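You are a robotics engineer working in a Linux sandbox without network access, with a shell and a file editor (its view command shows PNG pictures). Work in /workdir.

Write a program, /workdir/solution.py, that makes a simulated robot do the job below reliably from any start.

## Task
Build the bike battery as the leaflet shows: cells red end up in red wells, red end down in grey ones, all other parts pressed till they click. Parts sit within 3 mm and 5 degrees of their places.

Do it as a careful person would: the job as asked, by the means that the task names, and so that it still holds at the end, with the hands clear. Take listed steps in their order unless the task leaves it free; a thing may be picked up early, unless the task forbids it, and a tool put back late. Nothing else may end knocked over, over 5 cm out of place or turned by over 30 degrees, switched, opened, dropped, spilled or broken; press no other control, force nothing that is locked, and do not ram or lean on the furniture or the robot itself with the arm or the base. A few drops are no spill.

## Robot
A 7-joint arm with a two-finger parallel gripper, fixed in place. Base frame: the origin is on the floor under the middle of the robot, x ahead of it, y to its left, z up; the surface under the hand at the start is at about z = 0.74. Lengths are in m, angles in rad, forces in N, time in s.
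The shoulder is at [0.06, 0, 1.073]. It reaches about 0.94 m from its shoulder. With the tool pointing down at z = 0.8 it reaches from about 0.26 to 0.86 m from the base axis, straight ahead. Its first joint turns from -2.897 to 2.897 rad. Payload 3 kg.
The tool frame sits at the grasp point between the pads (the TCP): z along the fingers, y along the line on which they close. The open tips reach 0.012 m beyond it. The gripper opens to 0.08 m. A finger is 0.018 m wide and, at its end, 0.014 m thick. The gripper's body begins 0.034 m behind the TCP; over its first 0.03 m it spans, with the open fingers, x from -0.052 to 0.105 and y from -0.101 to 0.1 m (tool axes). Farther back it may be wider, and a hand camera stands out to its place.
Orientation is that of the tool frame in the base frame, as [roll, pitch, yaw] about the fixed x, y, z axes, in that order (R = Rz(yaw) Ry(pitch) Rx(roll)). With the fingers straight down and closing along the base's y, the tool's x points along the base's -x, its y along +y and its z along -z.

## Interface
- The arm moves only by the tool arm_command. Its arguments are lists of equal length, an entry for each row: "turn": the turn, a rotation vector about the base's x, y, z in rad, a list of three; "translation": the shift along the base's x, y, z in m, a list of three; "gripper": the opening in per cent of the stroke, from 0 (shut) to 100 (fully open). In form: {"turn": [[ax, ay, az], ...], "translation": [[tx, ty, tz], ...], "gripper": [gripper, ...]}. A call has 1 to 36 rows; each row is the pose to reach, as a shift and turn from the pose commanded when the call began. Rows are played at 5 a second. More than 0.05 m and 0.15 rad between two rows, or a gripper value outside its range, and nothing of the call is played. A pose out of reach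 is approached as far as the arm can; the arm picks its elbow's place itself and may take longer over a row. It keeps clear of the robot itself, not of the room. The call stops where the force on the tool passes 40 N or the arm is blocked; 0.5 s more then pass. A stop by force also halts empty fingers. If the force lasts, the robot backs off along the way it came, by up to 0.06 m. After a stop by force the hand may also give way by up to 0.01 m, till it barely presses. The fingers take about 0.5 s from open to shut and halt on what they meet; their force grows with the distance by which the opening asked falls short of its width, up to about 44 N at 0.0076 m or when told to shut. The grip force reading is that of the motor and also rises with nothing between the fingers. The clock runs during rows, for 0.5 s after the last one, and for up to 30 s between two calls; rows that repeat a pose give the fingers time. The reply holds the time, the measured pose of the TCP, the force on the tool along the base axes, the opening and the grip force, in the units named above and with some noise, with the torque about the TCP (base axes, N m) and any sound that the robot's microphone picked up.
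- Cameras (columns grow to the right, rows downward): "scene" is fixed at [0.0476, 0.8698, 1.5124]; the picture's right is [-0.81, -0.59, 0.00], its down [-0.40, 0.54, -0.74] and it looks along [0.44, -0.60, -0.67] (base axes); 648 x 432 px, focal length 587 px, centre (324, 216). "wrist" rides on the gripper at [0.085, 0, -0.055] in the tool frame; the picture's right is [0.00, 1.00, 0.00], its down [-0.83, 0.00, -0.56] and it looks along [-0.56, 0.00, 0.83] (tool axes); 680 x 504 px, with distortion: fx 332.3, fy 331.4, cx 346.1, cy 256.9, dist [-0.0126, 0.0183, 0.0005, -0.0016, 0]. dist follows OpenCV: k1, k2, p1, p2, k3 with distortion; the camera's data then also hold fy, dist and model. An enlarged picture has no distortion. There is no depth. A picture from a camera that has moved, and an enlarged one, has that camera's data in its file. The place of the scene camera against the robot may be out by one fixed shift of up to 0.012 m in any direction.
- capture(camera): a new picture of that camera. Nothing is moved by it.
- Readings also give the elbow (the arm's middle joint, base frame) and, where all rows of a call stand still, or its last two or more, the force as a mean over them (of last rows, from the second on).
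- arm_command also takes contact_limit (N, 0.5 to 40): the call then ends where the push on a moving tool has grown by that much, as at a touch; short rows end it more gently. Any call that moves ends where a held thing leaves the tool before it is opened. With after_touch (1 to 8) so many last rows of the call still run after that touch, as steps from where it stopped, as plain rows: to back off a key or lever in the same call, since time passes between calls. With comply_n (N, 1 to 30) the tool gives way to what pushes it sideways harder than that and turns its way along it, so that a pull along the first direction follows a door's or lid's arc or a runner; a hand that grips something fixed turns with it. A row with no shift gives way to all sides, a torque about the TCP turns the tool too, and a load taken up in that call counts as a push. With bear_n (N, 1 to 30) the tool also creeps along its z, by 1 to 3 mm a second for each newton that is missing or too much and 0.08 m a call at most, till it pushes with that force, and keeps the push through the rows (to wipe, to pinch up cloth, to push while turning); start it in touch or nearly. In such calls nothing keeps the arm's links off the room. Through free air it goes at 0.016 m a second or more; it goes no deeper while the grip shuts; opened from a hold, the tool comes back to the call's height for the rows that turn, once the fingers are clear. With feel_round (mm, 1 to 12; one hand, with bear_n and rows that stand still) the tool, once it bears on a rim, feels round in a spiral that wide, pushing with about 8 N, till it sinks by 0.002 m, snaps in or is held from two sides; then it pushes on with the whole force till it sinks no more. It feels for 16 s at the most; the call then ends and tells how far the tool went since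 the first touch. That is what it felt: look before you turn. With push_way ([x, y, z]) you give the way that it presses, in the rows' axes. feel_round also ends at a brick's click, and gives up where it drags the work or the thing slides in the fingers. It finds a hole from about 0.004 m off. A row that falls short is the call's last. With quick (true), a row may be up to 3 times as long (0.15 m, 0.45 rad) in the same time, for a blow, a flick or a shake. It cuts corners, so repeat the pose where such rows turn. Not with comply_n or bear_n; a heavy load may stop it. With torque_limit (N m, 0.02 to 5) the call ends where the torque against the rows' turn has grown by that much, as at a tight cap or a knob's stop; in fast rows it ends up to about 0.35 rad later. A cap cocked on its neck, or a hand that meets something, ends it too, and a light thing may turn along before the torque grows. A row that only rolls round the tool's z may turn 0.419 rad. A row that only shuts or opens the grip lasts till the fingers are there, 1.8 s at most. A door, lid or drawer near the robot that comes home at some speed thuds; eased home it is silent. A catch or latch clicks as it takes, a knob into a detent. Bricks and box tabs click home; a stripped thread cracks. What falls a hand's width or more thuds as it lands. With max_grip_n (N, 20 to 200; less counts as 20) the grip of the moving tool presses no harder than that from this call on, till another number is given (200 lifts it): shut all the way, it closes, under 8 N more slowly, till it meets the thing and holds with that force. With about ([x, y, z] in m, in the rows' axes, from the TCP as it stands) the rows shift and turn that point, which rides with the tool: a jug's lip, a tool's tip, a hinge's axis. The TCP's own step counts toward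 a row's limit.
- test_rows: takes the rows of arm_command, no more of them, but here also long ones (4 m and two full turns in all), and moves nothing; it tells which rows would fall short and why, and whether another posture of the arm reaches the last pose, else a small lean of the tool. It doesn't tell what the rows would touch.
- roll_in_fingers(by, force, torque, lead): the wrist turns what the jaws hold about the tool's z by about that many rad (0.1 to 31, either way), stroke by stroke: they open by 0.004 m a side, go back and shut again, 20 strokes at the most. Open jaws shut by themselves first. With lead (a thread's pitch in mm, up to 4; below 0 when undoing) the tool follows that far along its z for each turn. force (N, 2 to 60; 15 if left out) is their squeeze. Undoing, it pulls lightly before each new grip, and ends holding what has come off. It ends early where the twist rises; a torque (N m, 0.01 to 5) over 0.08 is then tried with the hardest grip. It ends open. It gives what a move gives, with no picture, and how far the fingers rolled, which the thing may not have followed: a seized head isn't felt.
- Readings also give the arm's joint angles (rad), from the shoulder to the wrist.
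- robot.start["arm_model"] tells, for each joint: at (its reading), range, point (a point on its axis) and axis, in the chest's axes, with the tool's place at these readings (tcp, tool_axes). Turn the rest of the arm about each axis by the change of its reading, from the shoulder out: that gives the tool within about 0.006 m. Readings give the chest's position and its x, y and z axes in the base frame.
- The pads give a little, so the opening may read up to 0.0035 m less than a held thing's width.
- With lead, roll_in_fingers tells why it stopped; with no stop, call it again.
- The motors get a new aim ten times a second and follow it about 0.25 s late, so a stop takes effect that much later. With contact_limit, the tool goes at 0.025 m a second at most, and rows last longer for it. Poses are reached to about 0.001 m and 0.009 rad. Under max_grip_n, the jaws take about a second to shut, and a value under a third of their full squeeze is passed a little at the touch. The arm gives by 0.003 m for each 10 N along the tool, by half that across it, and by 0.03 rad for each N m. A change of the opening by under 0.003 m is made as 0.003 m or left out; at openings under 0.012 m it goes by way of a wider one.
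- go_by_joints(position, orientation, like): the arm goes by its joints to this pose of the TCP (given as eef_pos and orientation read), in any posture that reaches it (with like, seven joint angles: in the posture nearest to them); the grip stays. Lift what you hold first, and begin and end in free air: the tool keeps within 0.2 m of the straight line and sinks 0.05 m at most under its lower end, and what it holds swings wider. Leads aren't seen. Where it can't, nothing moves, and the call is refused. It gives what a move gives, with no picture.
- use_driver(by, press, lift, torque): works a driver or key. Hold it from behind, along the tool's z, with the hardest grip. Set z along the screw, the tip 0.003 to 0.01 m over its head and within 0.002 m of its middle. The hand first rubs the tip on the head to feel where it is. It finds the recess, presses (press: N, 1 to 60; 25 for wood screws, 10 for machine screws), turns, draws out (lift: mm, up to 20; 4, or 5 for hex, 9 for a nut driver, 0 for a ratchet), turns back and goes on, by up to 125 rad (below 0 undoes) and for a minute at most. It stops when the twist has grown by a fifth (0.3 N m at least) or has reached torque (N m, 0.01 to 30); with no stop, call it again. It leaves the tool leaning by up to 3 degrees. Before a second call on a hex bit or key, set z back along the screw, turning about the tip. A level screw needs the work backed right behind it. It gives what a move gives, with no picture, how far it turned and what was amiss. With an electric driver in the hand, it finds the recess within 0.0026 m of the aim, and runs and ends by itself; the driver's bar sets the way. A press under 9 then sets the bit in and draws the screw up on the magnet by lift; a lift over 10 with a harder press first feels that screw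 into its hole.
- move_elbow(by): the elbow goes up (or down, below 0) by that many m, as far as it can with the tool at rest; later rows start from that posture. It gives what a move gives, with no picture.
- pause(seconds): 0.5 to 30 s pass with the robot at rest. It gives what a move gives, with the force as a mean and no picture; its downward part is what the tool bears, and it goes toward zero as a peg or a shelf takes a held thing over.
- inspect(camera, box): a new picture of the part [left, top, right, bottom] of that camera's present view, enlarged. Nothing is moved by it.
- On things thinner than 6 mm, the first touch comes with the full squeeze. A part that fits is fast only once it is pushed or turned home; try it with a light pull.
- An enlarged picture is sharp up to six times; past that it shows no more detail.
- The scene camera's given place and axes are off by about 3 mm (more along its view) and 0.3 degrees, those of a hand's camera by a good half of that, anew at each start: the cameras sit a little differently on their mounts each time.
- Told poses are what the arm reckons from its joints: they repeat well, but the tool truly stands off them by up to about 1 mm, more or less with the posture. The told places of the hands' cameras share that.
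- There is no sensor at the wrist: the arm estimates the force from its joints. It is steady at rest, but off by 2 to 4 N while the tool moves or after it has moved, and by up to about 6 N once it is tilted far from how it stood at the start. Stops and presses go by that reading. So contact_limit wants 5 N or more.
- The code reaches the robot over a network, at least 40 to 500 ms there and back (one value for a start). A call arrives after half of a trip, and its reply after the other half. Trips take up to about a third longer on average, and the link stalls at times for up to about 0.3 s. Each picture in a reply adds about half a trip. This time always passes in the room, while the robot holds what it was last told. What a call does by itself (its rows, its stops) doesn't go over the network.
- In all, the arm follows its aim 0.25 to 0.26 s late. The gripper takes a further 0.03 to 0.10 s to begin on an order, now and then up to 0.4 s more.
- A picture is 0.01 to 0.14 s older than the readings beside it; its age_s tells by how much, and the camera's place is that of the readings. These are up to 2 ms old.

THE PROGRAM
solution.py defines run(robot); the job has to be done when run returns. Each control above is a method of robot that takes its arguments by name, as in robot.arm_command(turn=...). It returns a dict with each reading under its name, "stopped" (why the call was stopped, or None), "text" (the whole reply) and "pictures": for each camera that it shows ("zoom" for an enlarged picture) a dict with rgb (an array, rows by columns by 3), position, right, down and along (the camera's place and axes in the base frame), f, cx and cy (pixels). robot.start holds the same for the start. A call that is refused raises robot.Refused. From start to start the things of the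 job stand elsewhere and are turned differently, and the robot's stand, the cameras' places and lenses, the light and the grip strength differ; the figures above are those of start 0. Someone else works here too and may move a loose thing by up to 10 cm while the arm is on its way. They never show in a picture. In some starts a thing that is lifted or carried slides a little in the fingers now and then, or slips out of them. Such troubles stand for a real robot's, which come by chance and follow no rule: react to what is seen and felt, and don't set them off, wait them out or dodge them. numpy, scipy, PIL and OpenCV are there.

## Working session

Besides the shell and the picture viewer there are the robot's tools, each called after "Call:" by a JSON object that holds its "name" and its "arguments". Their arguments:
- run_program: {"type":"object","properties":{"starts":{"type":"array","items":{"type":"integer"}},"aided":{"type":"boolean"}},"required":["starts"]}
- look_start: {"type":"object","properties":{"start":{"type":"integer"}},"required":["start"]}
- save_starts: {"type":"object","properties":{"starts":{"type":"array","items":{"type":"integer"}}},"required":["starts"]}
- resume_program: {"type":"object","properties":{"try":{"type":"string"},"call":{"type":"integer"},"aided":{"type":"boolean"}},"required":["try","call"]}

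Start 0 reads:
time: 0.0
eef_pos: [0.3941, 0.1152, 1.0689]
orientation: [3.141, 0.0, -3.141]
wrist_force: [0.0, 0.0, 0.0]
torque: [0.0, 0.0, 0.0]
gripper_width: 0.0799
gripper_force: 0.1
joint angles: [0.396, -0.613, -0.061, 2.66, -0.038, 1.094, 0.365]
elbow: [-0.043, -0.049, 1.3791]
chest position: [0.0, 0.0001, 1.0728]
chest axes: [[1.0, 0.0004, 0.0], [-0.0004, 1.0, 0.0], [0.0, 0.0, 1.0]]
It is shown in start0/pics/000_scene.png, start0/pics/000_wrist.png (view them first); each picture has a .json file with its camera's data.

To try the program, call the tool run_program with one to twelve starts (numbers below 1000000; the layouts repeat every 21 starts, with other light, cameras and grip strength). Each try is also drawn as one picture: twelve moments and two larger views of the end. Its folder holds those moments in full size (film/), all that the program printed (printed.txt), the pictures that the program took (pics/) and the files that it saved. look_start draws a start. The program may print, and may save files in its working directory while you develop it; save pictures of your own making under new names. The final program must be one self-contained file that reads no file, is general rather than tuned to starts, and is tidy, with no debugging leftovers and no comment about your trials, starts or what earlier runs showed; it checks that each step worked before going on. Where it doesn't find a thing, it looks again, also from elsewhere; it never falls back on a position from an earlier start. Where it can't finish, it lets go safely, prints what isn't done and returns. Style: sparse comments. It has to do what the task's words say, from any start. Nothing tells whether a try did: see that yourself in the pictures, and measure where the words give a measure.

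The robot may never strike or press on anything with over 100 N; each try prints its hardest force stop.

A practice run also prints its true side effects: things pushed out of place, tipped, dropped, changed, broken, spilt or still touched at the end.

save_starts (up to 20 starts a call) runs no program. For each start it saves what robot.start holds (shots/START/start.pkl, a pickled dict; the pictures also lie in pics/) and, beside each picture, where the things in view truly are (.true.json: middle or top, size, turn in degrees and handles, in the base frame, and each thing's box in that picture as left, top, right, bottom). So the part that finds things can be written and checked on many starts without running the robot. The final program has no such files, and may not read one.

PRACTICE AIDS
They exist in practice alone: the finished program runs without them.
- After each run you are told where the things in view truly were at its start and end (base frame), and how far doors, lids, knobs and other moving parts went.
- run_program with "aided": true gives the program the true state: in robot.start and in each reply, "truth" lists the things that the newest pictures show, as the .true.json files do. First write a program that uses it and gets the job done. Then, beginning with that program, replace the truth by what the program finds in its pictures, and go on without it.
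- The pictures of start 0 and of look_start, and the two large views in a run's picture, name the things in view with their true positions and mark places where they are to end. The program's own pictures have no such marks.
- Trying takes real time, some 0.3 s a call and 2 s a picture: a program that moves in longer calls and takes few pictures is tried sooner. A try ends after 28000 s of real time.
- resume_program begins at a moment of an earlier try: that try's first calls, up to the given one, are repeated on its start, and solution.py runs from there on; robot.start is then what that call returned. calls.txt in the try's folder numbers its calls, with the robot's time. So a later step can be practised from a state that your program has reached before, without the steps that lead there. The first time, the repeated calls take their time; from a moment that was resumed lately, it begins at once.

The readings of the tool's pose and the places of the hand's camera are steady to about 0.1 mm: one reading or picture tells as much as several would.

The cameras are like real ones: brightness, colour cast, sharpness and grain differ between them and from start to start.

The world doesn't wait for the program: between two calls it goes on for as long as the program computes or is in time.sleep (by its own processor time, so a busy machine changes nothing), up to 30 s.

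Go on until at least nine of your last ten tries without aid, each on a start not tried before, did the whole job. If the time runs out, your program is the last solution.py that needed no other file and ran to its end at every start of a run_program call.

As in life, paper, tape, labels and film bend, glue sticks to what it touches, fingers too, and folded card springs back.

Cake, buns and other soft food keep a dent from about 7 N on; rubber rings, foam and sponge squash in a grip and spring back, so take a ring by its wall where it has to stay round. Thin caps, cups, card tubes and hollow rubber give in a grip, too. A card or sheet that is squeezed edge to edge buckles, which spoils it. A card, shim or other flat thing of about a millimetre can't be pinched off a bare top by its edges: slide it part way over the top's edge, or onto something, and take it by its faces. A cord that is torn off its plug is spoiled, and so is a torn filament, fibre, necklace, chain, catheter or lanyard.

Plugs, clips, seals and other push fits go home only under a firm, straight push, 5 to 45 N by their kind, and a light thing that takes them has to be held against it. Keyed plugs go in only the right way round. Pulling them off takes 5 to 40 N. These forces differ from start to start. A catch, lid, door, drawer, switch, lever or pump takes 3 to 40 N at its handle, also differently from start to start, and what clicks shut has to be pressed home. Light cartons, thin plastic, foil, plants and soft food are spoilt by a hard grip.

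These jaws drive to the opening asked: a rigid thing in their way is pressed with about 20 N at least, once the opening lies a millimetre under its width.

```bash
cd /workdir; ls -laR . | head -50; for f in start0/pics/*.json; do echo $f; cat $f; echo; done; nproc; free -g; python3 -V; pip list 2>/dev/null
```

```text
.:
total 16
drwxr-xr-x  4 agent agent 4096 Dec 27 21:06 .
drwxr-xr-x 22 root  root  4096 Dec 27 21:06 ..
drwxr-xr-x  2 agent agent 4096 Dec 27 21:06 pics
drwxr-xr-x  3 agent agent 4096 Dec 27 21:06 start0

./pics:
total 8
drwxr-xr-x 2 agent agent 4096 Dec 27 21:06 .
drwxr-xr-x 4 agent agent 4096 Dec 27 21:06 ..

./start0:
total 12
drwxr-xr-x 3 agent agent 4096 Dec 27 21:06 .
drwxr-xr-x 4 agent agent 4096 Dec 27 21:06 ..
drwxr-xr-x 2 agent agent 4096 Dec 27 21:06 pics

./start0/pics:
total 904
drwxr-xr-x 2 agent agent   4096 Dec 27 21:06 .
drwxr-xr-x 3 agent agent   4096 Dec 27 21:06 ..
-rw-r--r-- 1 agent agent    199 Jan  1  1970 000_scene.json
-rw-r--r-- 1 agent agent 473234 Jan  1  1970 000_scene.png
-rw-r--r-- 1 agent agent    275 Jan  1  1970 000_wrist.json
-rw-r--r-- 1 agent agent 433290 Jan  1  1970 000_wrist.png
start0/pics/000_scene.json
{"position": [0.0476, 0.8698, 1.5124], "right": [-0.8056, -0.5925, 0.0], "down": [-0.3993, 0.5429, -0.7388], "along": [0.4377, -0.5951, -0.6739], "f": 586.6, "cx": 324.0, "cy": 216.0, "age_s": 0.046}
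start0/pics/000_wrist.json
{"position": [0.3094, 0.1155, 1.1241], "right": [-0.0002, 1.0, 0.0008], "down": [0.8279, -0.0003, 0.5608], "along": [0.5608, 0.0008, -0.8279], "f": 332.3, "cx": 346.1, "cy": 256.9, "fy": 331.4, "dist": [-0.0126, 0.0183, 0.0005, -0.0016, 0], "model": "radial", "age_s": 0.049}
2
               total        used        free      shared  buff/cache   available
Mem:               3           0           3           0           0           3
Swap:              0           0           0
Python 3.13.15
```

View /workdir/start0/pics/000_scene.png

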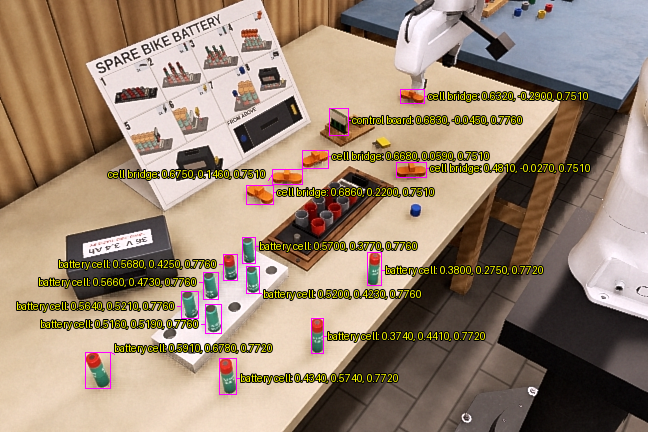

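View /workdir/start0/pics/000_wrist.png

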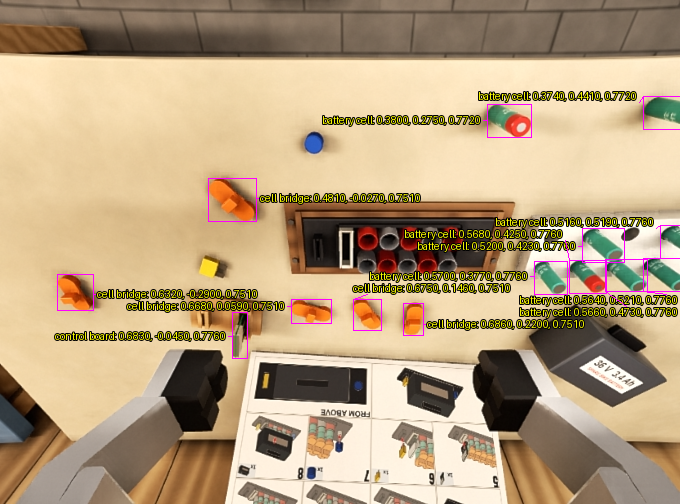

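Call:
{"name": "save_starts", "arguments": {"starts": [0,1,2,3,4,5,6,7,8,9,10,11,12,13,14,15,16,17,18,19]}}

```text
shots/0: start.pkl, pics/000_scene.true.json, pics/000_wrist.true.json
shots/1: start.pkl, pics/000_scene.true.json, pics/000_wrist.true.json
shots/2: start.pkl, pics/000_scene.true.json, pics/000_wrist.true.json
shots/3: start.pkl, pics/000_scene.true.json, pics/000_wrist.true.json
shots/4: start.pkl, pics/000_scene.true.json, pics/000_wrist.true.json
shots/5: start.pkl, pics/000_scene.true.json, pics/000_wrist.true.json
shots/6: start.pkl, pics/000_scene.true.json, pics/000_wrist.true.json
shots/7: start.pkl, pics/000_scene.true.json, pics/000_wrist.true.json
shots/8: start.pkl, pics/000_scene.true.json, pics/000_wrist.true.json
shots/9: start.pkl, pics/000_scene.true.json, pics/000_wrist.true.json
shots/10: start.pkl, pics/000_scene.true.json, pics/000_wrist.true.json
shots/11: start.pkl, pics/000_scene.true.json, pics/000_wrist.true.json
shots/12: start.pkl, pics/000_scene.true.json, pics/000_wrist.true.json
shots/13: start.pkl, pics/000_scene.true.json, pics/000_wrist.true.json
shots/14: start.pkl, pics/000_scene.true.json, pics/000_wrist.true.json
shots/15: start.pkl, pics/000_scene.true.json, pics/000_wrist.true.json
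shots/16: start.pkl, pics/000_scene.true.json, pics/000_wrist.true.json
shots/17: start.pkl, pics/000_scene.true.json, pics/000_wrist.true.json
shots/18: start.pkl, pics/000_scene.true.json, pics/000_wrist.true.json
shots/19: start.pkl, pics/000_scene.true.json, pics/000_wrist.true.json
```

```bash
cd /workdir; ls -la shots/0 shots/0/pics; cat shots/0/pics/000_scene.true.json; echo; cat shots/0/pics/000_wrist.true.json; python3 -c "
import pickle
d=pickle.load(open('shots/0/start.pkl','rb'))
for k,v in d.items():
    if k=='pictures':
        for c,p in v.items():
            print(c,{a:(b.shape if a=='rgb' else b) for a,b in p.items()})
    else: print(k,v)
"; python3 -c "
import numpy, scipy, cv2, PIL; print(numpy.__version__, scipy.__version__, cv2.__version__, PIL.__version__)"
```

```text
shots/0:
total 1840
drwxr-xr-x  3 agent agent    4096 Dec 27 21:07 .
drwxr-xr-x 22 agent agent    4096 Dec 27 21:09 ..
drwxr-xr-x  2 agent agent    4096 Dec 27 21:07 pics
-rw-r--r--  1 agent agent 1870786 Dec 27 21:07 start.pkl

shots/0/pics:
total 896
drwxr-xr-x 2 agent agent   4096 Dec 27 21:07 .
drwxr-xr-x 3 agent agent   4096 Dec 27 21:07 ..
-rw-r--r-- 1 agent agent    199 Jan  1  1970 000_scene.json
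-rw-r--r-- 1 agent agent 459395 Jan  1  1970 000_scene.png
-rw-r--r-- 1 agent agent   2801 Jan  1  1970 000_scene.true.json
-rw-r--r-- 1 agent agent    275 Jan  1  1970 000_wrist.json
-rw-r--r-- 1 agent agent 427845 Jan  1  1970 000_wrist.png
-rw-r--r-- 1 agent agent   2742 Jan  1  1970 000_wrist.true.json
{"time_s": 0.0, "things": [{"name": "battery cell", "centre": [0.434, 0.574, 0.772], "size": [0.018, 0.018, 0.065], "yaw": -21.0, "tilt": 0, "foot_top_z": [0.74, 0.805], "box": [219, 358, 236, 394]}, {"name": "battery cell", "centre": [0.591, 0.678, 0.772], "size": [0.018, 0.018, 0.065], "yaw": 74.0, "tilt": 0, "foot_top_z": [0.74, 0.805], "box": [85, 352, 110, 388]}, {"name": "battery cell", "centre": [0.516, 0.519, 0.776], "size": [0.018, 0.018, 0.065], "yaw": -13.0, "tilt": 180, "foot_top_z": [0.744, 0.809], "box": [205, 304, 221, 333]}, {"name": "battery cell", "centre": [0.564, 0.521, 0.776], "size": [0.018, 0.018, 0.065], "yaw": 24.0, "tilt": 180, "foot_top_z": [0.744, 0.809], "box": [181, 291, 198, 318]}, {"name": "battery cell", "centre": [0.374, 0.441, 0.772], "size": [0.018, 0.018, 0.065], "yaw": 147.0, "tilt": 0, "foot_top_z": [0.74, 0.805], "box": [311, 318, 323, 353]}, {"name": "battery cell", "centre": [0.566, 0.473, 0.776], "size": [0.018, 0.018, 0.065], "yaw": 98.0, "tilt": 180, "foot_top_z": [0.744, 0.809], "box": [203, 272, 218, 299]}, {"name": "battery cell", "centre": [0.52, 0.423, 0.776], "size": [0.018, 0.018, 0.065], "yaw": 135.0, "tilt": 180, "foot_top_z": [0.744, 0.809], "box": [246, 266, 259, 293]}, {"name": "battery cell", "centre": [0.568, 0.425, 0.776], "size": [0.018, 0.018, 0.065], "yaw": 172.0, "tilt": 0, "foot_top_z": [0.744, 0.809], "box": [223, 254, 237, 280]}, {"name": "battery cell", "centre": [0.38, 0.275, 0.772], "size": [0.018, 0.018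, 0.065], "yaw": -13.0, "tilt": 0, "foot_top_z": [0.74, 0.805], "box": [367, 252, 381, 285]}, {"name": "battery cell", "centre": [0.57, 0.377, 0.776], "size": [0.018, 0.018, 0.065], "yaw": -114.0, "tilt": 180, "foot_top_z": [0.744, 0.809], "box": [242, 237, 255, 263]}, {"name": "cell bridge", "centre": [0.686, 0.22, 0.751], "size": [0.024, 0.062, 0.023], "yaw": -91.0, "tilt": 0, "foot_top_z": [0.74, 0.763], "box": [246, 185, 273, 204]}, {"name": "cell bridge", "centre": [0.675, 0.146, 0.751], "size": [0.024, 0.062, 0.023], "yaw": -58.0, "tilt": 0, "foot_top_z": [0.74, 0.763], "box": [272, 169, 302, 184]}, {"name": "cell bridge", "centre": [0.481, -0.027, 0.751], "size": [0.024, 0.062, 0.023], "yaw": -49.0, "tilt": 0, "foot_top_z": [0.74, 0.763], "box": [396, 162, 426, 177]}, {"name": "cell bridge", "centre": [0.668, 0.059, 0.751], "size": [0.024, 0.062, 0.023], "yaw": 161.0, "tilt": 0, "foot_top_z": [0.74, 0.763], "box": [302, 150, 328, 168]}, {"name": "cell bridge", "centre": [0.632, -0.29, 0.751], "size": [0.024, 0.062, 0.023], "yaw": -87.0, "tilt": 0, "foot_top_z": [0.74, 0.763], "box": [400, 89, 424, 103]}, {"name": "control board", "centre": [0.683, -0.045, 0.776], "size": [0.01, 0.05, 0.056], "yaw": -101.0, "tilt": 0, "foot_top_z": [0.748, 0.804], "box": [329, 108, 348, 135]}]}
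{"time_s": 0.0, "things": [{"name": "battery cell", "centre": [0.434, 0.574, 0.772], "size": [0.018, 0.018, 0.065], "yaw": -21.0, "tilt": 0, "foot_top_z": [0.74, 0.805]}, {"name": "battery cell", "centre": [0.591, 0.678, 0.772], "size": [0.018, 0.018, 0.065], "yaw": 74.0, "tilt": 0, "foot_top_z": [0.74, 0.805]}, {"name": "battery cell", "centre": [0.516, 0.519, 0.776], "size": [0.018, 0.018, 0.065], "yaw": -13.0, "tilt": 180, "foot_top_z": [0.744, 0.809], "box": [660, 225, 695, 258]}, {"name": "battery cell", "centre": [0.564, 0.521, 0.776], "size": [0.018, 0.018, 0.065], "yaw": 24.0, "tilt": 180, "foot_top_z": [0.744, 0.809], "box": [643, 258, 689, 291]}, {"name": "battery cell", "centre": [0.374, 0.441, 0.772], "size": [0.018, 0.018, 0.065], "yaw": 147.0, "tilt": 0, "foot_top_z": [0.74, 0.805], "box": [643, 96, 697, 129]}, {"name": "battery cell", "centre": [0.566, 0.473, 0.776], "size": [0.018, 0.018, 0.065], "yaw": 98.0, "tilt": 180, "foot_top_z": [0.744, 0.809], "box": [605, 259, 647, 291]}, {"name": "battery cell", "centre": [0.52, 0.423, 0.776], "size": [0.018, 0.018, 0.065], "yaw": 135.0, "tilt": 180, "foot_top_z": [0.744, 0.809], "box": [582, 228, 624, 262]}, {"name": "battery cell", "centre": [0.568, 0.425, 0.776], "size": [0.018, 0.018, 0.065], "yaw": 172.0, "tilt": 0, "foot_top_z": [0.744, 0.809], "box": [569, 260, 606, 293]}, {"name": "battery cell", "centre": [0.38, 0.275, 0.772], "size": [0.018, 0.018, 0.065], "yaw": -13.0, "tilt": 0, "foot_top_z": [0.74, 0.805], "box": [487, 104, 531, 137]}, {"name": "battery cell", "centre": [0.57, 0.377, 0.776], "size": [0.018, 0.018, 0.065], "yaw": -114.0, "tilt": 180, "foot_top_z": [0.744, 0.809], "box": [534, 261, 567, 294]}, {"name": "cell bridge", "centre": [0.686, 0.22, 0.751], "size": [0.024, 0.062, 0.023], "yaw":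 -91.0, "tilt": 0, "foot_top_z": [0.74, 0.763], "box": [403, 303, 423, 335]}, {"name": "cell bridge", "centre": [0.675, 0.146, 0.751], "size": [0.024, 0.062, 0.023], "yaw": -58.0, "tilt": 0, "foot_top_z": [0.74, 0.763], "box": [353, 299, 381, 330]}, {"name": "cell bridge", "centre": [0.481, -0.027, 0.751], "size": [0.024, 0.062, 0.023], "yaw": -49.0, "tilt": 0, "foot_top_z": [0.74, 0.763], "box": [208, 178, 256, 221]}, {"name": "cell bridge", "centre": [0.668, 0.059, 0.751], "size": [0.024, 0.062, 0.023], "yaw": 161.0, "tilt": 0, "foot_top_z": [0.74, 0.763], "box": [291, 299, 331, 323]}, {"name": "cell bridge", "centre": [0.632, -0.29, 0.751], "size": [0.024, 0.062, 0.023], "yaw": -87.0, "tilt": 0, "foot_top_z": [0.74, 0.763], "box": [57, 274, 93, 310]}, {"name": "control board", "centre": [0.683, -0.045, 0.776], "size": [0.01, 0.05, 0.056], "yaw": -101.0, "tilt": 0, "foot_top_z": [0.748, 0.804], "box": [232, 312, 247, 358]}]}stopped None
text time: 0.0
eef_pos: [0.3941, 0.1152, 1.0689]
orientation: [3.141, 0.0, -3.141]
wrist_force: [0.0, 0.0, 0.0]
torque: [0.0, 0.0, 0.0]
gripper_width: 0.0799
gripper_force: 0.1
joint angles: [0.396, -0.613, -0.061, 2.66, -0.038, 1.094, 0.365]
elbow: [-0.043, -0.049, 1.3791]
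chest position: [0.0, 0.0001, 1.0728]
chest axes: [[1.0, 0.0004, 0.0], [-0.0004, 1.0, 0.0], [0.0, 0.0, 1.0]]
time 0.0
eef_pos [0.3941, 0.1152, 1.0689]
orientation [3.141, 0.0, -3.141]
wrist_force [0.0, 0.0, 0.0]
torque [0.0, 0.0, 0.0]
gripper_width 0.0799
gripper_force 0.1
joint angles [0.396, -0.613, -0.061, 2.66, -0.038, 1.094, 0.365]
elbow [-0.043, -0.049, 1.3791]
chest position [0.0, 0.0001, 1.0728]
chest axes [[1.0, 0.0004, 0.0], [-0.0004, 1.0, 0.0], [0.0, 0.0, 1.0]]
scene {'position': array([0.0476, 0.8698, 1.5124]), 'right': array([-0.8056, -0.5925,  0.    ]), 'down': array([-0.3993,  0.5429, -0.7388]), 'along': array([ 0.4377, -0.5951, -0.6739]), 'f': 586.6, 'cx': 324.0, 'cy': 216.0, 'age_s': 0.046, 'rgb': (432, 648, 3)}
wrist {'position': array([0.3094, 0.1155, 1.1241]), 'right': array([-2.e-04,  1.e+00,  8.e-04]), 'down': array([ 8.279e-01, -3.000e-04,  5.608e-01]), 'along': array([ 5.608e-01,  8.000e-04, -8.279e-01]), 'f': 332.3, 'cx': 346.1, 'cy': 256.9, 'fy': 331.4, 'dist': array([-0.0126,  0.0183,  0.0005, -0.0016,  0.    ]), 'model': 'radial', 'age_s': 0.049, 'rgb': (504, 680, 3)}
arm_model {'at': [0.39706, -0.61209, -0.06144, 2.65918, -0.03875, 1.09415, 0.36425], 'range': [[-2.86234, 2.86234], [-1.72788, 1.72788], [-2.86234, 2.86234], [0.10472, 3.03687], [-2.86234, 2.86234], [-0.57596, 3.12414], [-3.64774, 2.07694]], 'point': [[0.06, 0.0, 0.0], [0.06, 0.0, 0.0], [-0.1074, -0.0702, 0.2586], [-0.0433, -0.0488, 0.3059], [0.3119, 0.0834, 0.2029], [0.3119, 0.0834, 0.2029], [0.394, 0.1148, 0.0959]], 'axis': [[0.0, 0.0, 1.0], [-0.3867, 0.9222, 0.0], [-0.5299, -0.2222, 0.8185], [-0.3396, 0.9399, 0.0353], [0.8299, 0.3171, -0.4591], [-0.3564, 0.9343, 0.001], [-0.0006, 0.0008, -1.0]], 'slides': [False, False, False, False, False, False, False], 'tcp': [0.394, 0.1149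, -0.0041], 'tool_axes': [[-1.0, -0.0002, 0.0006], [-0.0002, 1.0, 0.0008], [-0.0006, 0.0008, -1.0]]}
2.3.5 1.16.1 4.12.0 12.3.0
```

```bash
cd /workdir; mkdir -p v; python3 -c "
import cv2, numpy as np
for k in range(0,20,6):
    ims=[cv2.imread(f'shots/{i}/pics/000_scene.png') if i<20 else np.zeros((432,648,3),np.uint8) for i in range(k,k+6)]
    ims=[cv2.resize(i,(648,432)) for i in ims]
    cv2.imwrite(f'v/sc{k}.png',np.vstack([np.hstack(ims[0:3]),np.hstack(ims[3:6])]))
    ims=[cv2.imread(f'shots/{i}/pics/000_wrist.png') if i<20 else np.zeros((504,680,3),np.uint8) for i in range(k,k+6)]
    print([i.shape for i in ims])
    ims=[cv2.resize(i,(680,504)) for i in ims]
    cv2.imwrite(f'v/wr{k}.png',np.vstack([np.hstack(ims[0:3]),np.hstack(ims[3:6])]))
"
```

```text
[(504, 680, 3), (504, 680, 3), (504, 680, 3), (504, 680, 3), (504, 680, 3), (504, 680, 3)]
[(504, 680, 3), (504, 680, 3), (504, 680, 3), (504, 680, 3), (504, 680, 3), (504, 680, 3)]
[(504, 680, 3), (504, 680, 3), (504, 680, 3), (504, 680, 3), (504, 680, 3), (504, 680, 3)]
[(504, 680, 3), (504, 680, 3), (504, 680, 3), (504, 680, 3), (504, 680, 3), (504, 680, 3)]
```

View /workdir/v/sc0.png

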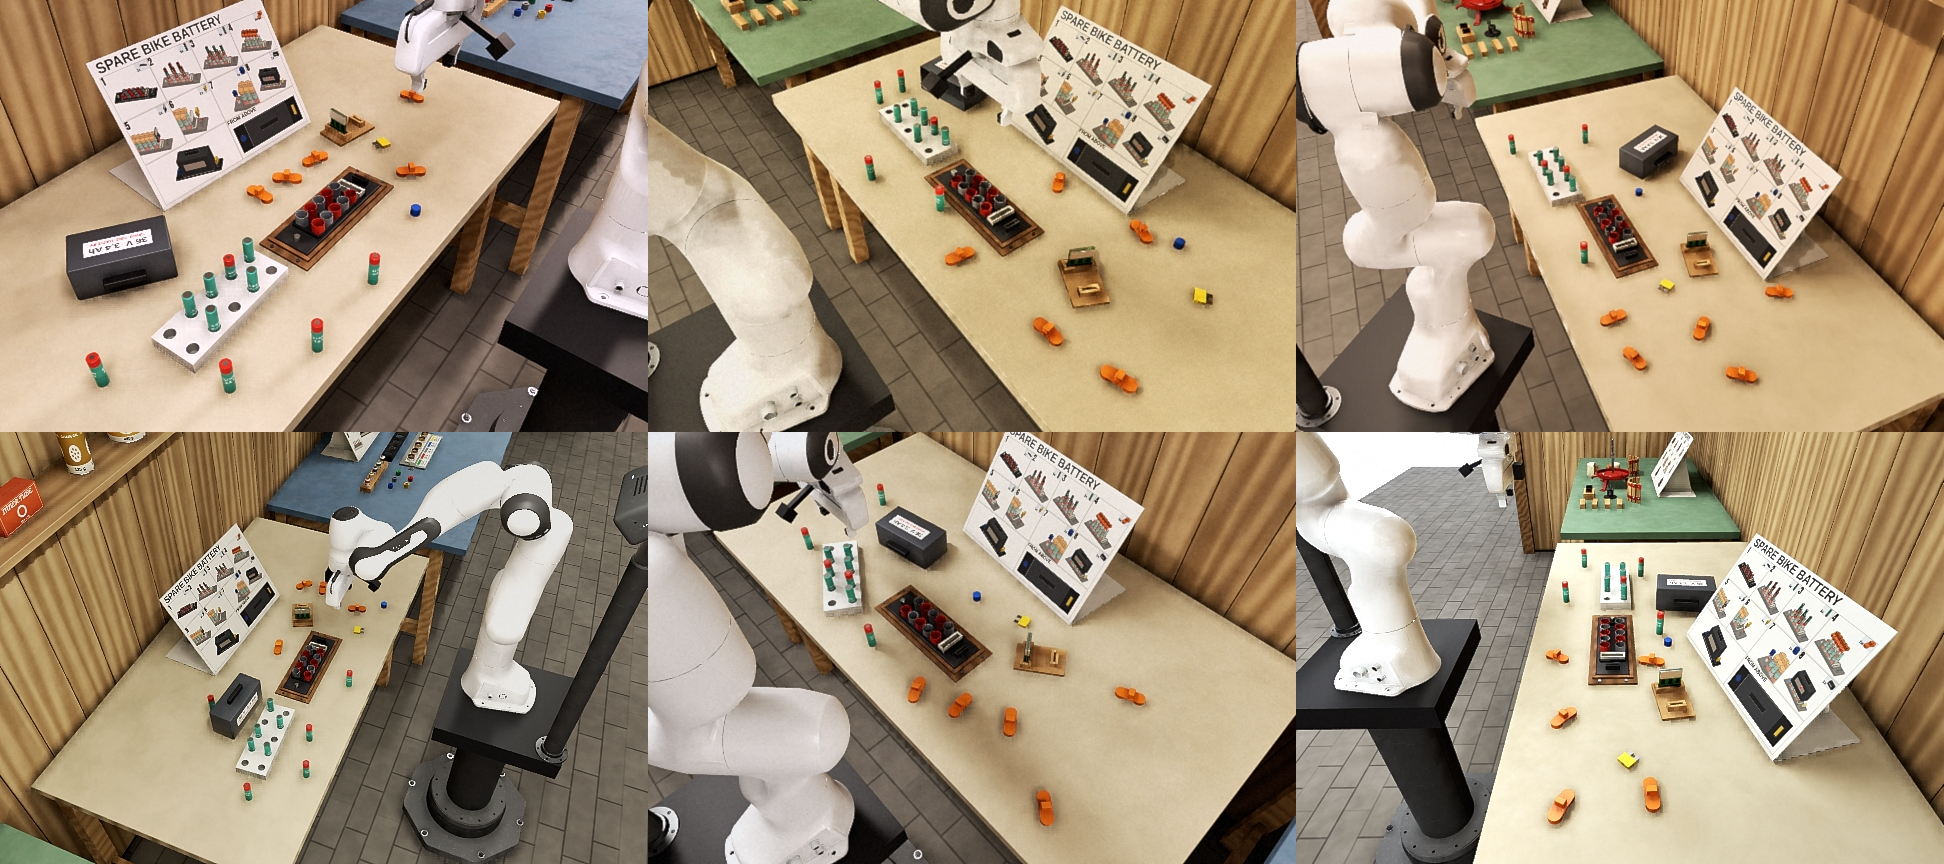

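View /workdir/v/wr0.png

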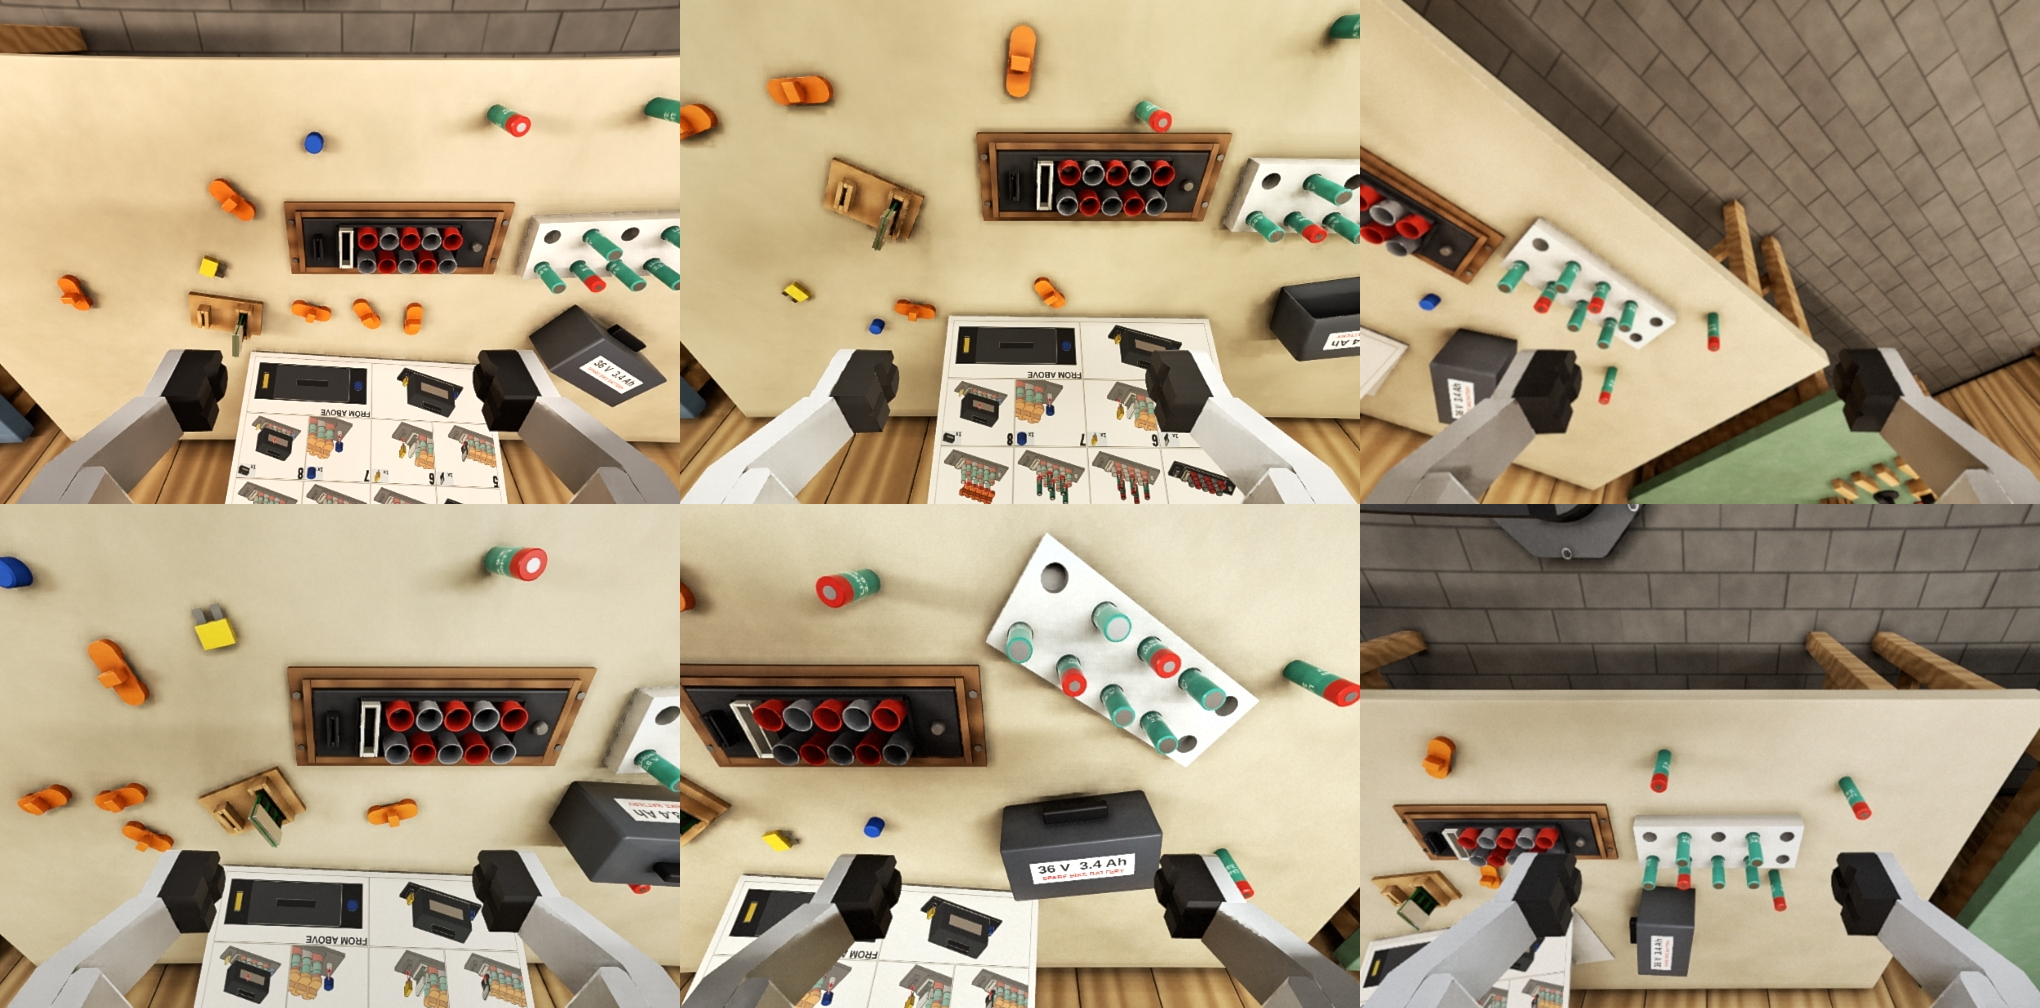

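View /workdir/v/sc6.png

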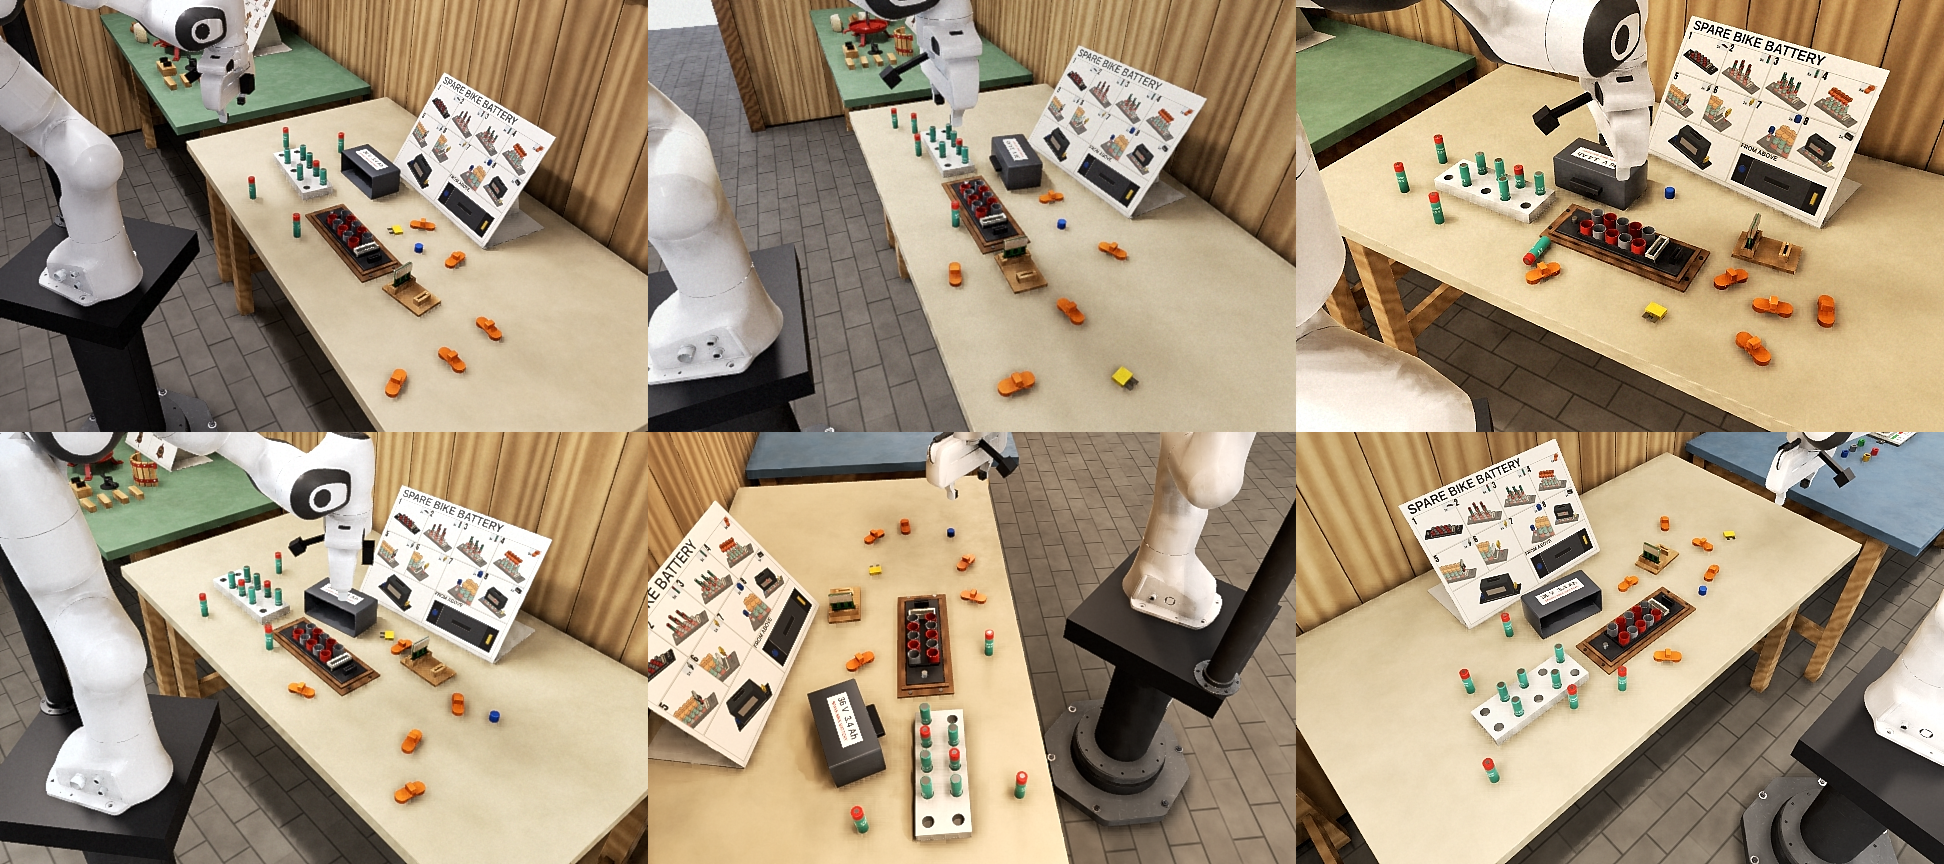

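View /workdir/v/sc12.png

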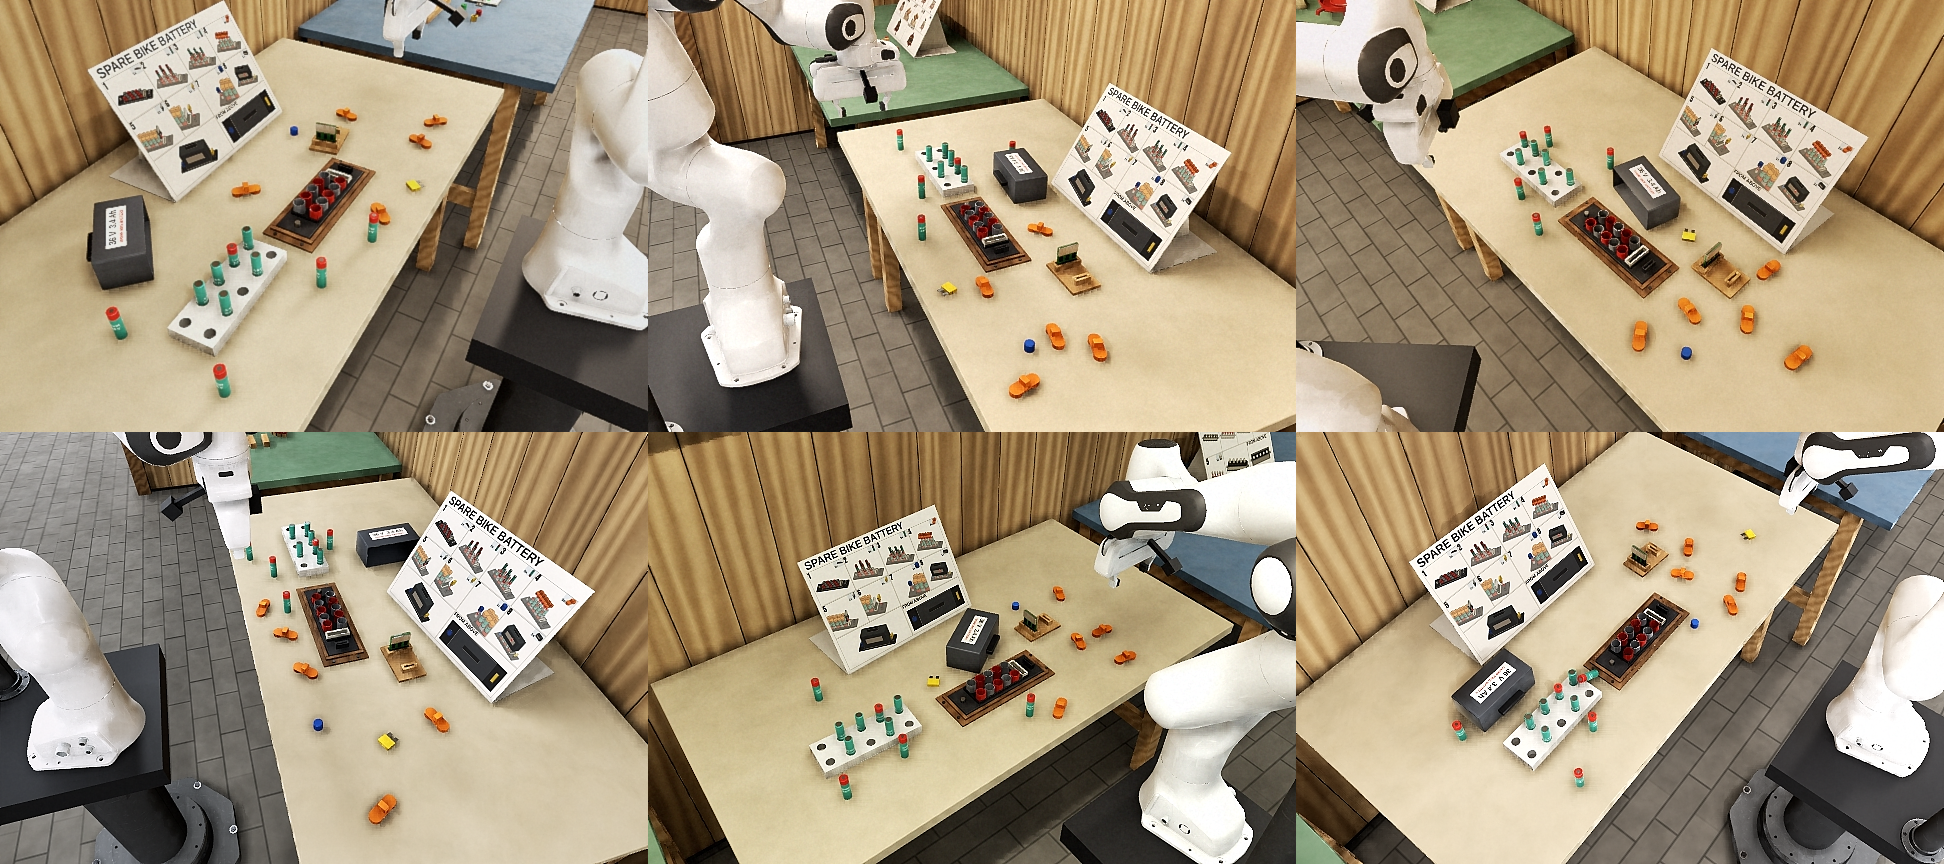

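```bash
cd /workdir; python3 -c "
import pickle, json, numpy as np
np.set_printoptions(precision=3,suppress=True,linewidth=200)
for i in range(20):
    d=pickle.load(open(f'shots/{i}/start.pkl','rb'))
    print(i,d['eef_pos'],d['orientation'],d['chest position'],d['pictures']['scene']['position'],d['pictures']['scene']['f'],d['pictures']['wrist']['f'],d['joint angles'])
    t=json.load(open(f'shots/{i}/pics/000_scene.true.json'))['things']
    from collections import Counter
    print('   ',Counter((x['name'],x['tilt'],x['foot_top_z'][0]) for x in t).most_common())
    P=np.array([x['centre'] for x in t]); r=np.hypot(P[:,0]-0.06,P[:,1])
    print('   ',P.min(0),P.max(0),r.min().round(3),r.max().round(3))
"
```

```text
0 [0.3941, 0.1152, 1.0689] [3.141, 0.0, -3.141] [0.0, 0.0001, 1.0728] [0.048 0.87  1.512] 586.6 332.3 [0.396, -0.613, -0.061, 2.66, -0.038, 1.094, 0.365]
    [(('battery cell', 180, 0.744), 5), (('cell bridge', 0, 0.74), 5), (('battery cell', 0, 0.74), 4), (('battery cell', 0, 0.744), 1), (('control board', 0, 0.748), 1)]
    [ 0.374 -0.29   0.751] [0.686 0.678 0.776] 0.422 0.861
1 [0.4759, 0.0407, 1.0773] [-3.141, 0.0, 3.141] [-0.0001, 0.0001, 1.073] [ 0.044 -0.512  1.557] 525.3 332.3 [0.082, -0.398, 0.014, 2.47, 0.007, 1.07, 0.093]
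    [(('battery cell', 180, 0.744), 5), (('cell bridge', 0, 0.74), 5), (('battery cell', 0, 0.74), 4), (('battery cell', 0, 0.744), 1), (('control board', 0, 0.748), 1)]
    [ 0.388 -0.331  0.751] [0.755 0.611 0.776] 0.357 0.836
2 [0.4315, 0.222, 1.0643] [-3.141, 0.002, -3.138] [-0.0, -0.0001, 1.073] [-0.509 -0.613  1.811] 593.5 332.3 [0.508, -0.339, 0.03, 2.45, 0.009, 1.028, 0.527]
    [(('battery cell', 180, 0.744), 5), (('cell bridge', 0, 0.74), 5), (('battery cell', 0, 0.74), 3), (('battery cell', 0, 0.744), 2), (('control board', 0, 0.748), 1)]
    [ 0.172 -0.614  0.751] [0.851 0.233 0.776] 0.345 0.793
3 [0.5167, 0.041, 0.9932] [-3.142, -0.002, 3.142] [0.0001, -0.0, 1.073] [0.078 1.28  2.166] 593.5 332.3 [0.087, -0.159, 0.002, 2.47, 0.0, 0.833, 0.089]
    [(('battery cell', 0, 0.74), 5), (('battery cell', 180, 0.744), 5), (('cell bridge', 0, 0.74), 5), (('control board', 0, 0.748), 1)]
    [ 0.444 -0.319  0.751] [0.789 0.621 0.776] 0.418 0.832
4 [0.422, 0.3681, 0.9882] [3.142, 0.0, 3.14] [0.0001, -0.0001, 1.073] [ 0.072 -0.403  1.633] 490.2 332.3 [0.778, 0.01, 0.016, 2.285, 0.0, 0.845, 0.796]
    [(('battery cell', 180, 0.744), 5), (('cell bridge', 0, 0.74), 5), (('battery cell', 0, 0.74), 3), (('battery cell', 0, 0.744), 2), (('control board', 0, 0.748), 1)]
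    [ 0.361 -0.276  0.751] [0.692 0.632 0.776] 0.311 0.894
5 [0.2626, 0.3628, 1.0329] [-3.142, 0.0, 3.142] [-0.0, -0.0002, 1.073] [ 0.541 -0.757  1.373] 411.0 332.3 [1.044, -0.354, 0.017, 2.55, 0.009, 0.946, 1.056]
    [(('battery cell', 180, 0.744), 5), (('cell bridge', 0, 0.74), 5), (('battery cell', 0, 0.74), 4), (('battery cell', 0, 0.744), 1), (('control board', 0, 0.748), 1)]
    [ 0.404 -0.367  0.751] [0.665 0.547 0.776] 0.347 0.745
6 [0.2395, 0.3215, 1.0376] [3.14, 0.002, -3.139] [0.0001, 0.0001, 1.073] [ 0.821 -0.812  1.627] 593.5 332.3 [1.044, -0.522, 0.019, 2.677, 0.01, 0.984, 1.052]
    [(('battery cell', 180, 0.744), 5), (('cell bridge', 0, 0.74), 5), (('battery cell', 0, 0.74), 4), (('battery cell', 0, 0.744), 1), (('control board', 0, 0.748), 1)]
    [ 0.219 -0.094  0.751] [0.879 0.709 0.776] 0.434 0.825
7 [0.4791, 0.0763, 1.0636] [3.141, 0.0, 3.141] [0.0002, 0.0002, 1.073] [ 0.248 -0.656  1.407] 469.4 332.3 [0.168, -0.358, 0.01, 2.471, 0.005, 1.028, 0.176]
    [(('battery cell', 180, 0.744), 5), (('cell bridge', 0, 0.74), 5), (('battery cell', 0, 0.74), 4), (('battery cell', 0, 0.744), 1), (('control board', 0, 0.748), 1)]
    [ 0.459 -0.272  0.751] [0.794 0.689 0.776] 0.399 0.817
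8 [0.3924, 0.399, 0.9873] [3.141, 0.0, -3.141] [-0.0, -0.0002, 1.073] [ 0.201 -0.305  1.449] 593.5 332.3 [0.871, 0.021, 0.005, 2.274, 0.0, 0.846, 0.876]
    [(('battery cell', 180, 0.744), 5), (('cell bridge', 0, 0.74), 5), (('battery cell', 0, 0.74), 3), (('battery cell', 0, 0.744), 1), (('battery cell', 90, 0.738), 1), (('control board', 0, 0.748), 1)]
    [0.052 0.193 0.749] [0.695 0.844 0.776] 0.488 0.847
9 [0.42, 0.3033, 1.0061] [3.141, 0.0, 3.142] [0.0001, 0.0003, 1.073] [ 0.495 -0.69   1.609] 593.5 332.3 [0.698, -0.145, 0.002, 2.416, 0.0, 0.871, 0.698]
    [(('battery cell', 180, 0.744), 5), (('cell bridge', 0, 0.74), 5), (('battery cell', 0, 0.74), 3), (('battery cell', 0, 0.744), 2), (('control board', 0, 0.748), 1)]
    [0.045 0.018 0.751] [0.669 0.76  0.776] 0.382 0.772
10 [0.4002, 0.2744, 1.0149] [-3.141, 0.0, -3.141] [0.0001, -0.0, 1.0732] [-0.197  0.982  1.566] 514.9 332.3 [0.67, -0.258, 0.009, 2.512, 0.003, 0.89, 0.675]
    [(('battery cell', 180, 0.744), 5), (('cell bridge', 0, 0.74), 5), (('battery cell', 0, 0.74), 3), (('battery cell', 0, 0.744), 2), (('control board', 0, 0.748), 1)]
    [-0.005  0.199  0.751] [0.716 0.835 0.776] 0.428 0.841
11 [0.4714, -0.1142, 1.0085] [-3.141, 0.0, 3.141] [-0.0001, 0.0, 1.0729] [0.064 0.792 1.571] 477.4 332.3 [0.021, -0.291, -0.29, 2.548, -0.108, 0.876, -0.187]
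    [(('battery cell', 0, 0.74), 5), (('battery cell', 180, 0.744), 5), (('cell bridge', 0, 0.74), 5), (('control board', 0, 0.748), 1)]
    [ 0.48  -0.121  0.751] [0.826 0.689 0.776] 0.488 0.89
12 [0.477, -0.2153, 1.0112] [3.141, 0.0, -3.14] [-0.0001, -0.0001, 1.073] [0.128 0.771 1.462] 524.0 332.3 [0.447, -0.255, -0.906, 2.409, -0.255, 0.908, -0.286]
    [(('battery cell', 180, 0.744), 5), (('cell bridge', 0, 0.74), 5), (('battery cell', 0, 0.74), 4), (('battery cell', 0, 0.744), 1), (('control board', 0, 0.748), 1)]
    [ 0.401 -0.38   0.751] [0.699 0.485 0.776] 0.352 0.772
13 [0.3587, -0.3196, 1.0234] [-3.141, 0.002, 3.14] [-0.0, 0.0, 1.0731] [-0.89  -0.064  1.569] 593.5 332.3 [-0.794, -0.271, -0.024, 2.499, -0.007, 0.913, -0.812]
    [(('battery cell', 180, 0.744), 5), (('cell bridge', 0, 0.74), 5), (('battery cell', 0, 0.74), 4), (('battery cell', 0, 0.744), 1), (('control board', 0, 0.748), 1)]
    [-0.278 -0.758  0.751] [ 0.669 -0.397  0.776] 0.424 0.864
14 [0.1108, 0.4568, 1.052] [-3.142, 0.0, -3.14] [0.0001, 0.0, 1.073] [ 0.462 -0.175  1.618] 471.9 332.3 [1.286, -0.244, 0.168, 2.388, 0.049, 0.995, 1.421]
    [(('battery cell', 180, 0.744), 5), (('cell bridge', 0, 0.74), 5), (('battery cell', 0, 0.74), 4), (('battery cell', 0, 0.744), 1), (('control board', 0, 0.748), 1)]
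    [0.175 0.211 0.751] [0.79  0.806 0.776] 0.492 0.825
15 [0.3825, 0.0922, 1.0891] [3.141, 0.0, 3.14] [-0.0003, -0.0001, 1.073] [ 0.351 -0.589  1.535] 434.9 332.3 [0.405, -0.698, -0.112, 2.662, -0.079, 1.176, 0.349]
    [(('battery cell', 180, 0.744), 5), (('cell bridge', 0, 0.74), 5), (('battery cell', 0, 0.74), 4), (('battery cell', 0, 0.744), 1), (('control board', 0, 0.748), 1)]
    [ 0.433 -0.318  0.751] [0.724 0.543 0.776] 0.43 0.79
16 [0.3823, -0.1427, 1.0706] [-3.141, 0.0, -3.142] [0.0001, -0.0002, 1.073] [-0.247  0.753  1.796] 593.5 332.3 [-0.389, -0.614, -0.026, 2.658, -0.017, 1.1, -0.403]
    [(('battery cell', 180, 0.744), 5), (('cell bridge', 0, 0.74), 5), (('battery cell', 0, 0.74), 4), (('battery cell', 0, 0.744), 1), (('control board', 0, 0.748), 1)]
    [ 0.39  -0.304  0.751] [0.767 0.526 0.776] 0.33 0.837
17 [0.422, -0.2575, 1.0216] [3.14, 0.0, -3.14] [0.0, 0.0, 1.073] [0.096 0.823 1.956] 593.5 332.3 [0.33, -0.407, -0.92, 2.464, -0.389, 0.969, -0.321]
    [(('battery cell', 180, 0.744), 5), (('cell bridge', 0, 0.74), 5), (('battery cell', 0, 0.74), 3), (('battery cell', 0, 0.744), 1), (('battery cell', 53, 0.738), 1), (('control board', 0, 0.748), 1)]
    [ 0.458 -0.203  0.751] [0.807 0.586 0.776] 0.419 0.894
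18 [0.4019, -0.1516, 1.0766] [-3.142, -0.002, -3.141] [-0.0001, 0.0001, 1.0728] [0.338 0.886 1.552] 514.3 332.3 [-0.401, -0.543, -0.016, 2.588, -0.009, 1.098, -0.41]
    [(('battery cell', 180, 0.744), 5), (('cell bridge', 0, 0.74), 5), (('battery cell', 0, 0.74), 4), (('battery cell', 0, 0.744), 1), (('control board', 0, 0.748), 1)]
    [ 0.431 -0.339  0.751] [0.794 0.552 0.776] 0.377 0.766
19 [0.3596, -0.1407, 1.0171] [3.14, 0.0, 3.14] [0.0001, -0.0, 1.0729] [0.128 0.705 1.615] 453.3 332.3 [-0.426, -0.628, -0.014, 2.81, -0.009, 0.96, -0.431]
    [(('battery cell', 180, 0.744), 5), (('cell bridge', 0, 0.74), 5), (('battery cell', 0, 0.74), 4), (('battery cell', 0, 0.744), 1), (('control board', 0, 0.748), 1)]
    [ 0.33  -0.345  0.751] [0.693 0.607 0.776] 0.424 0.735
```

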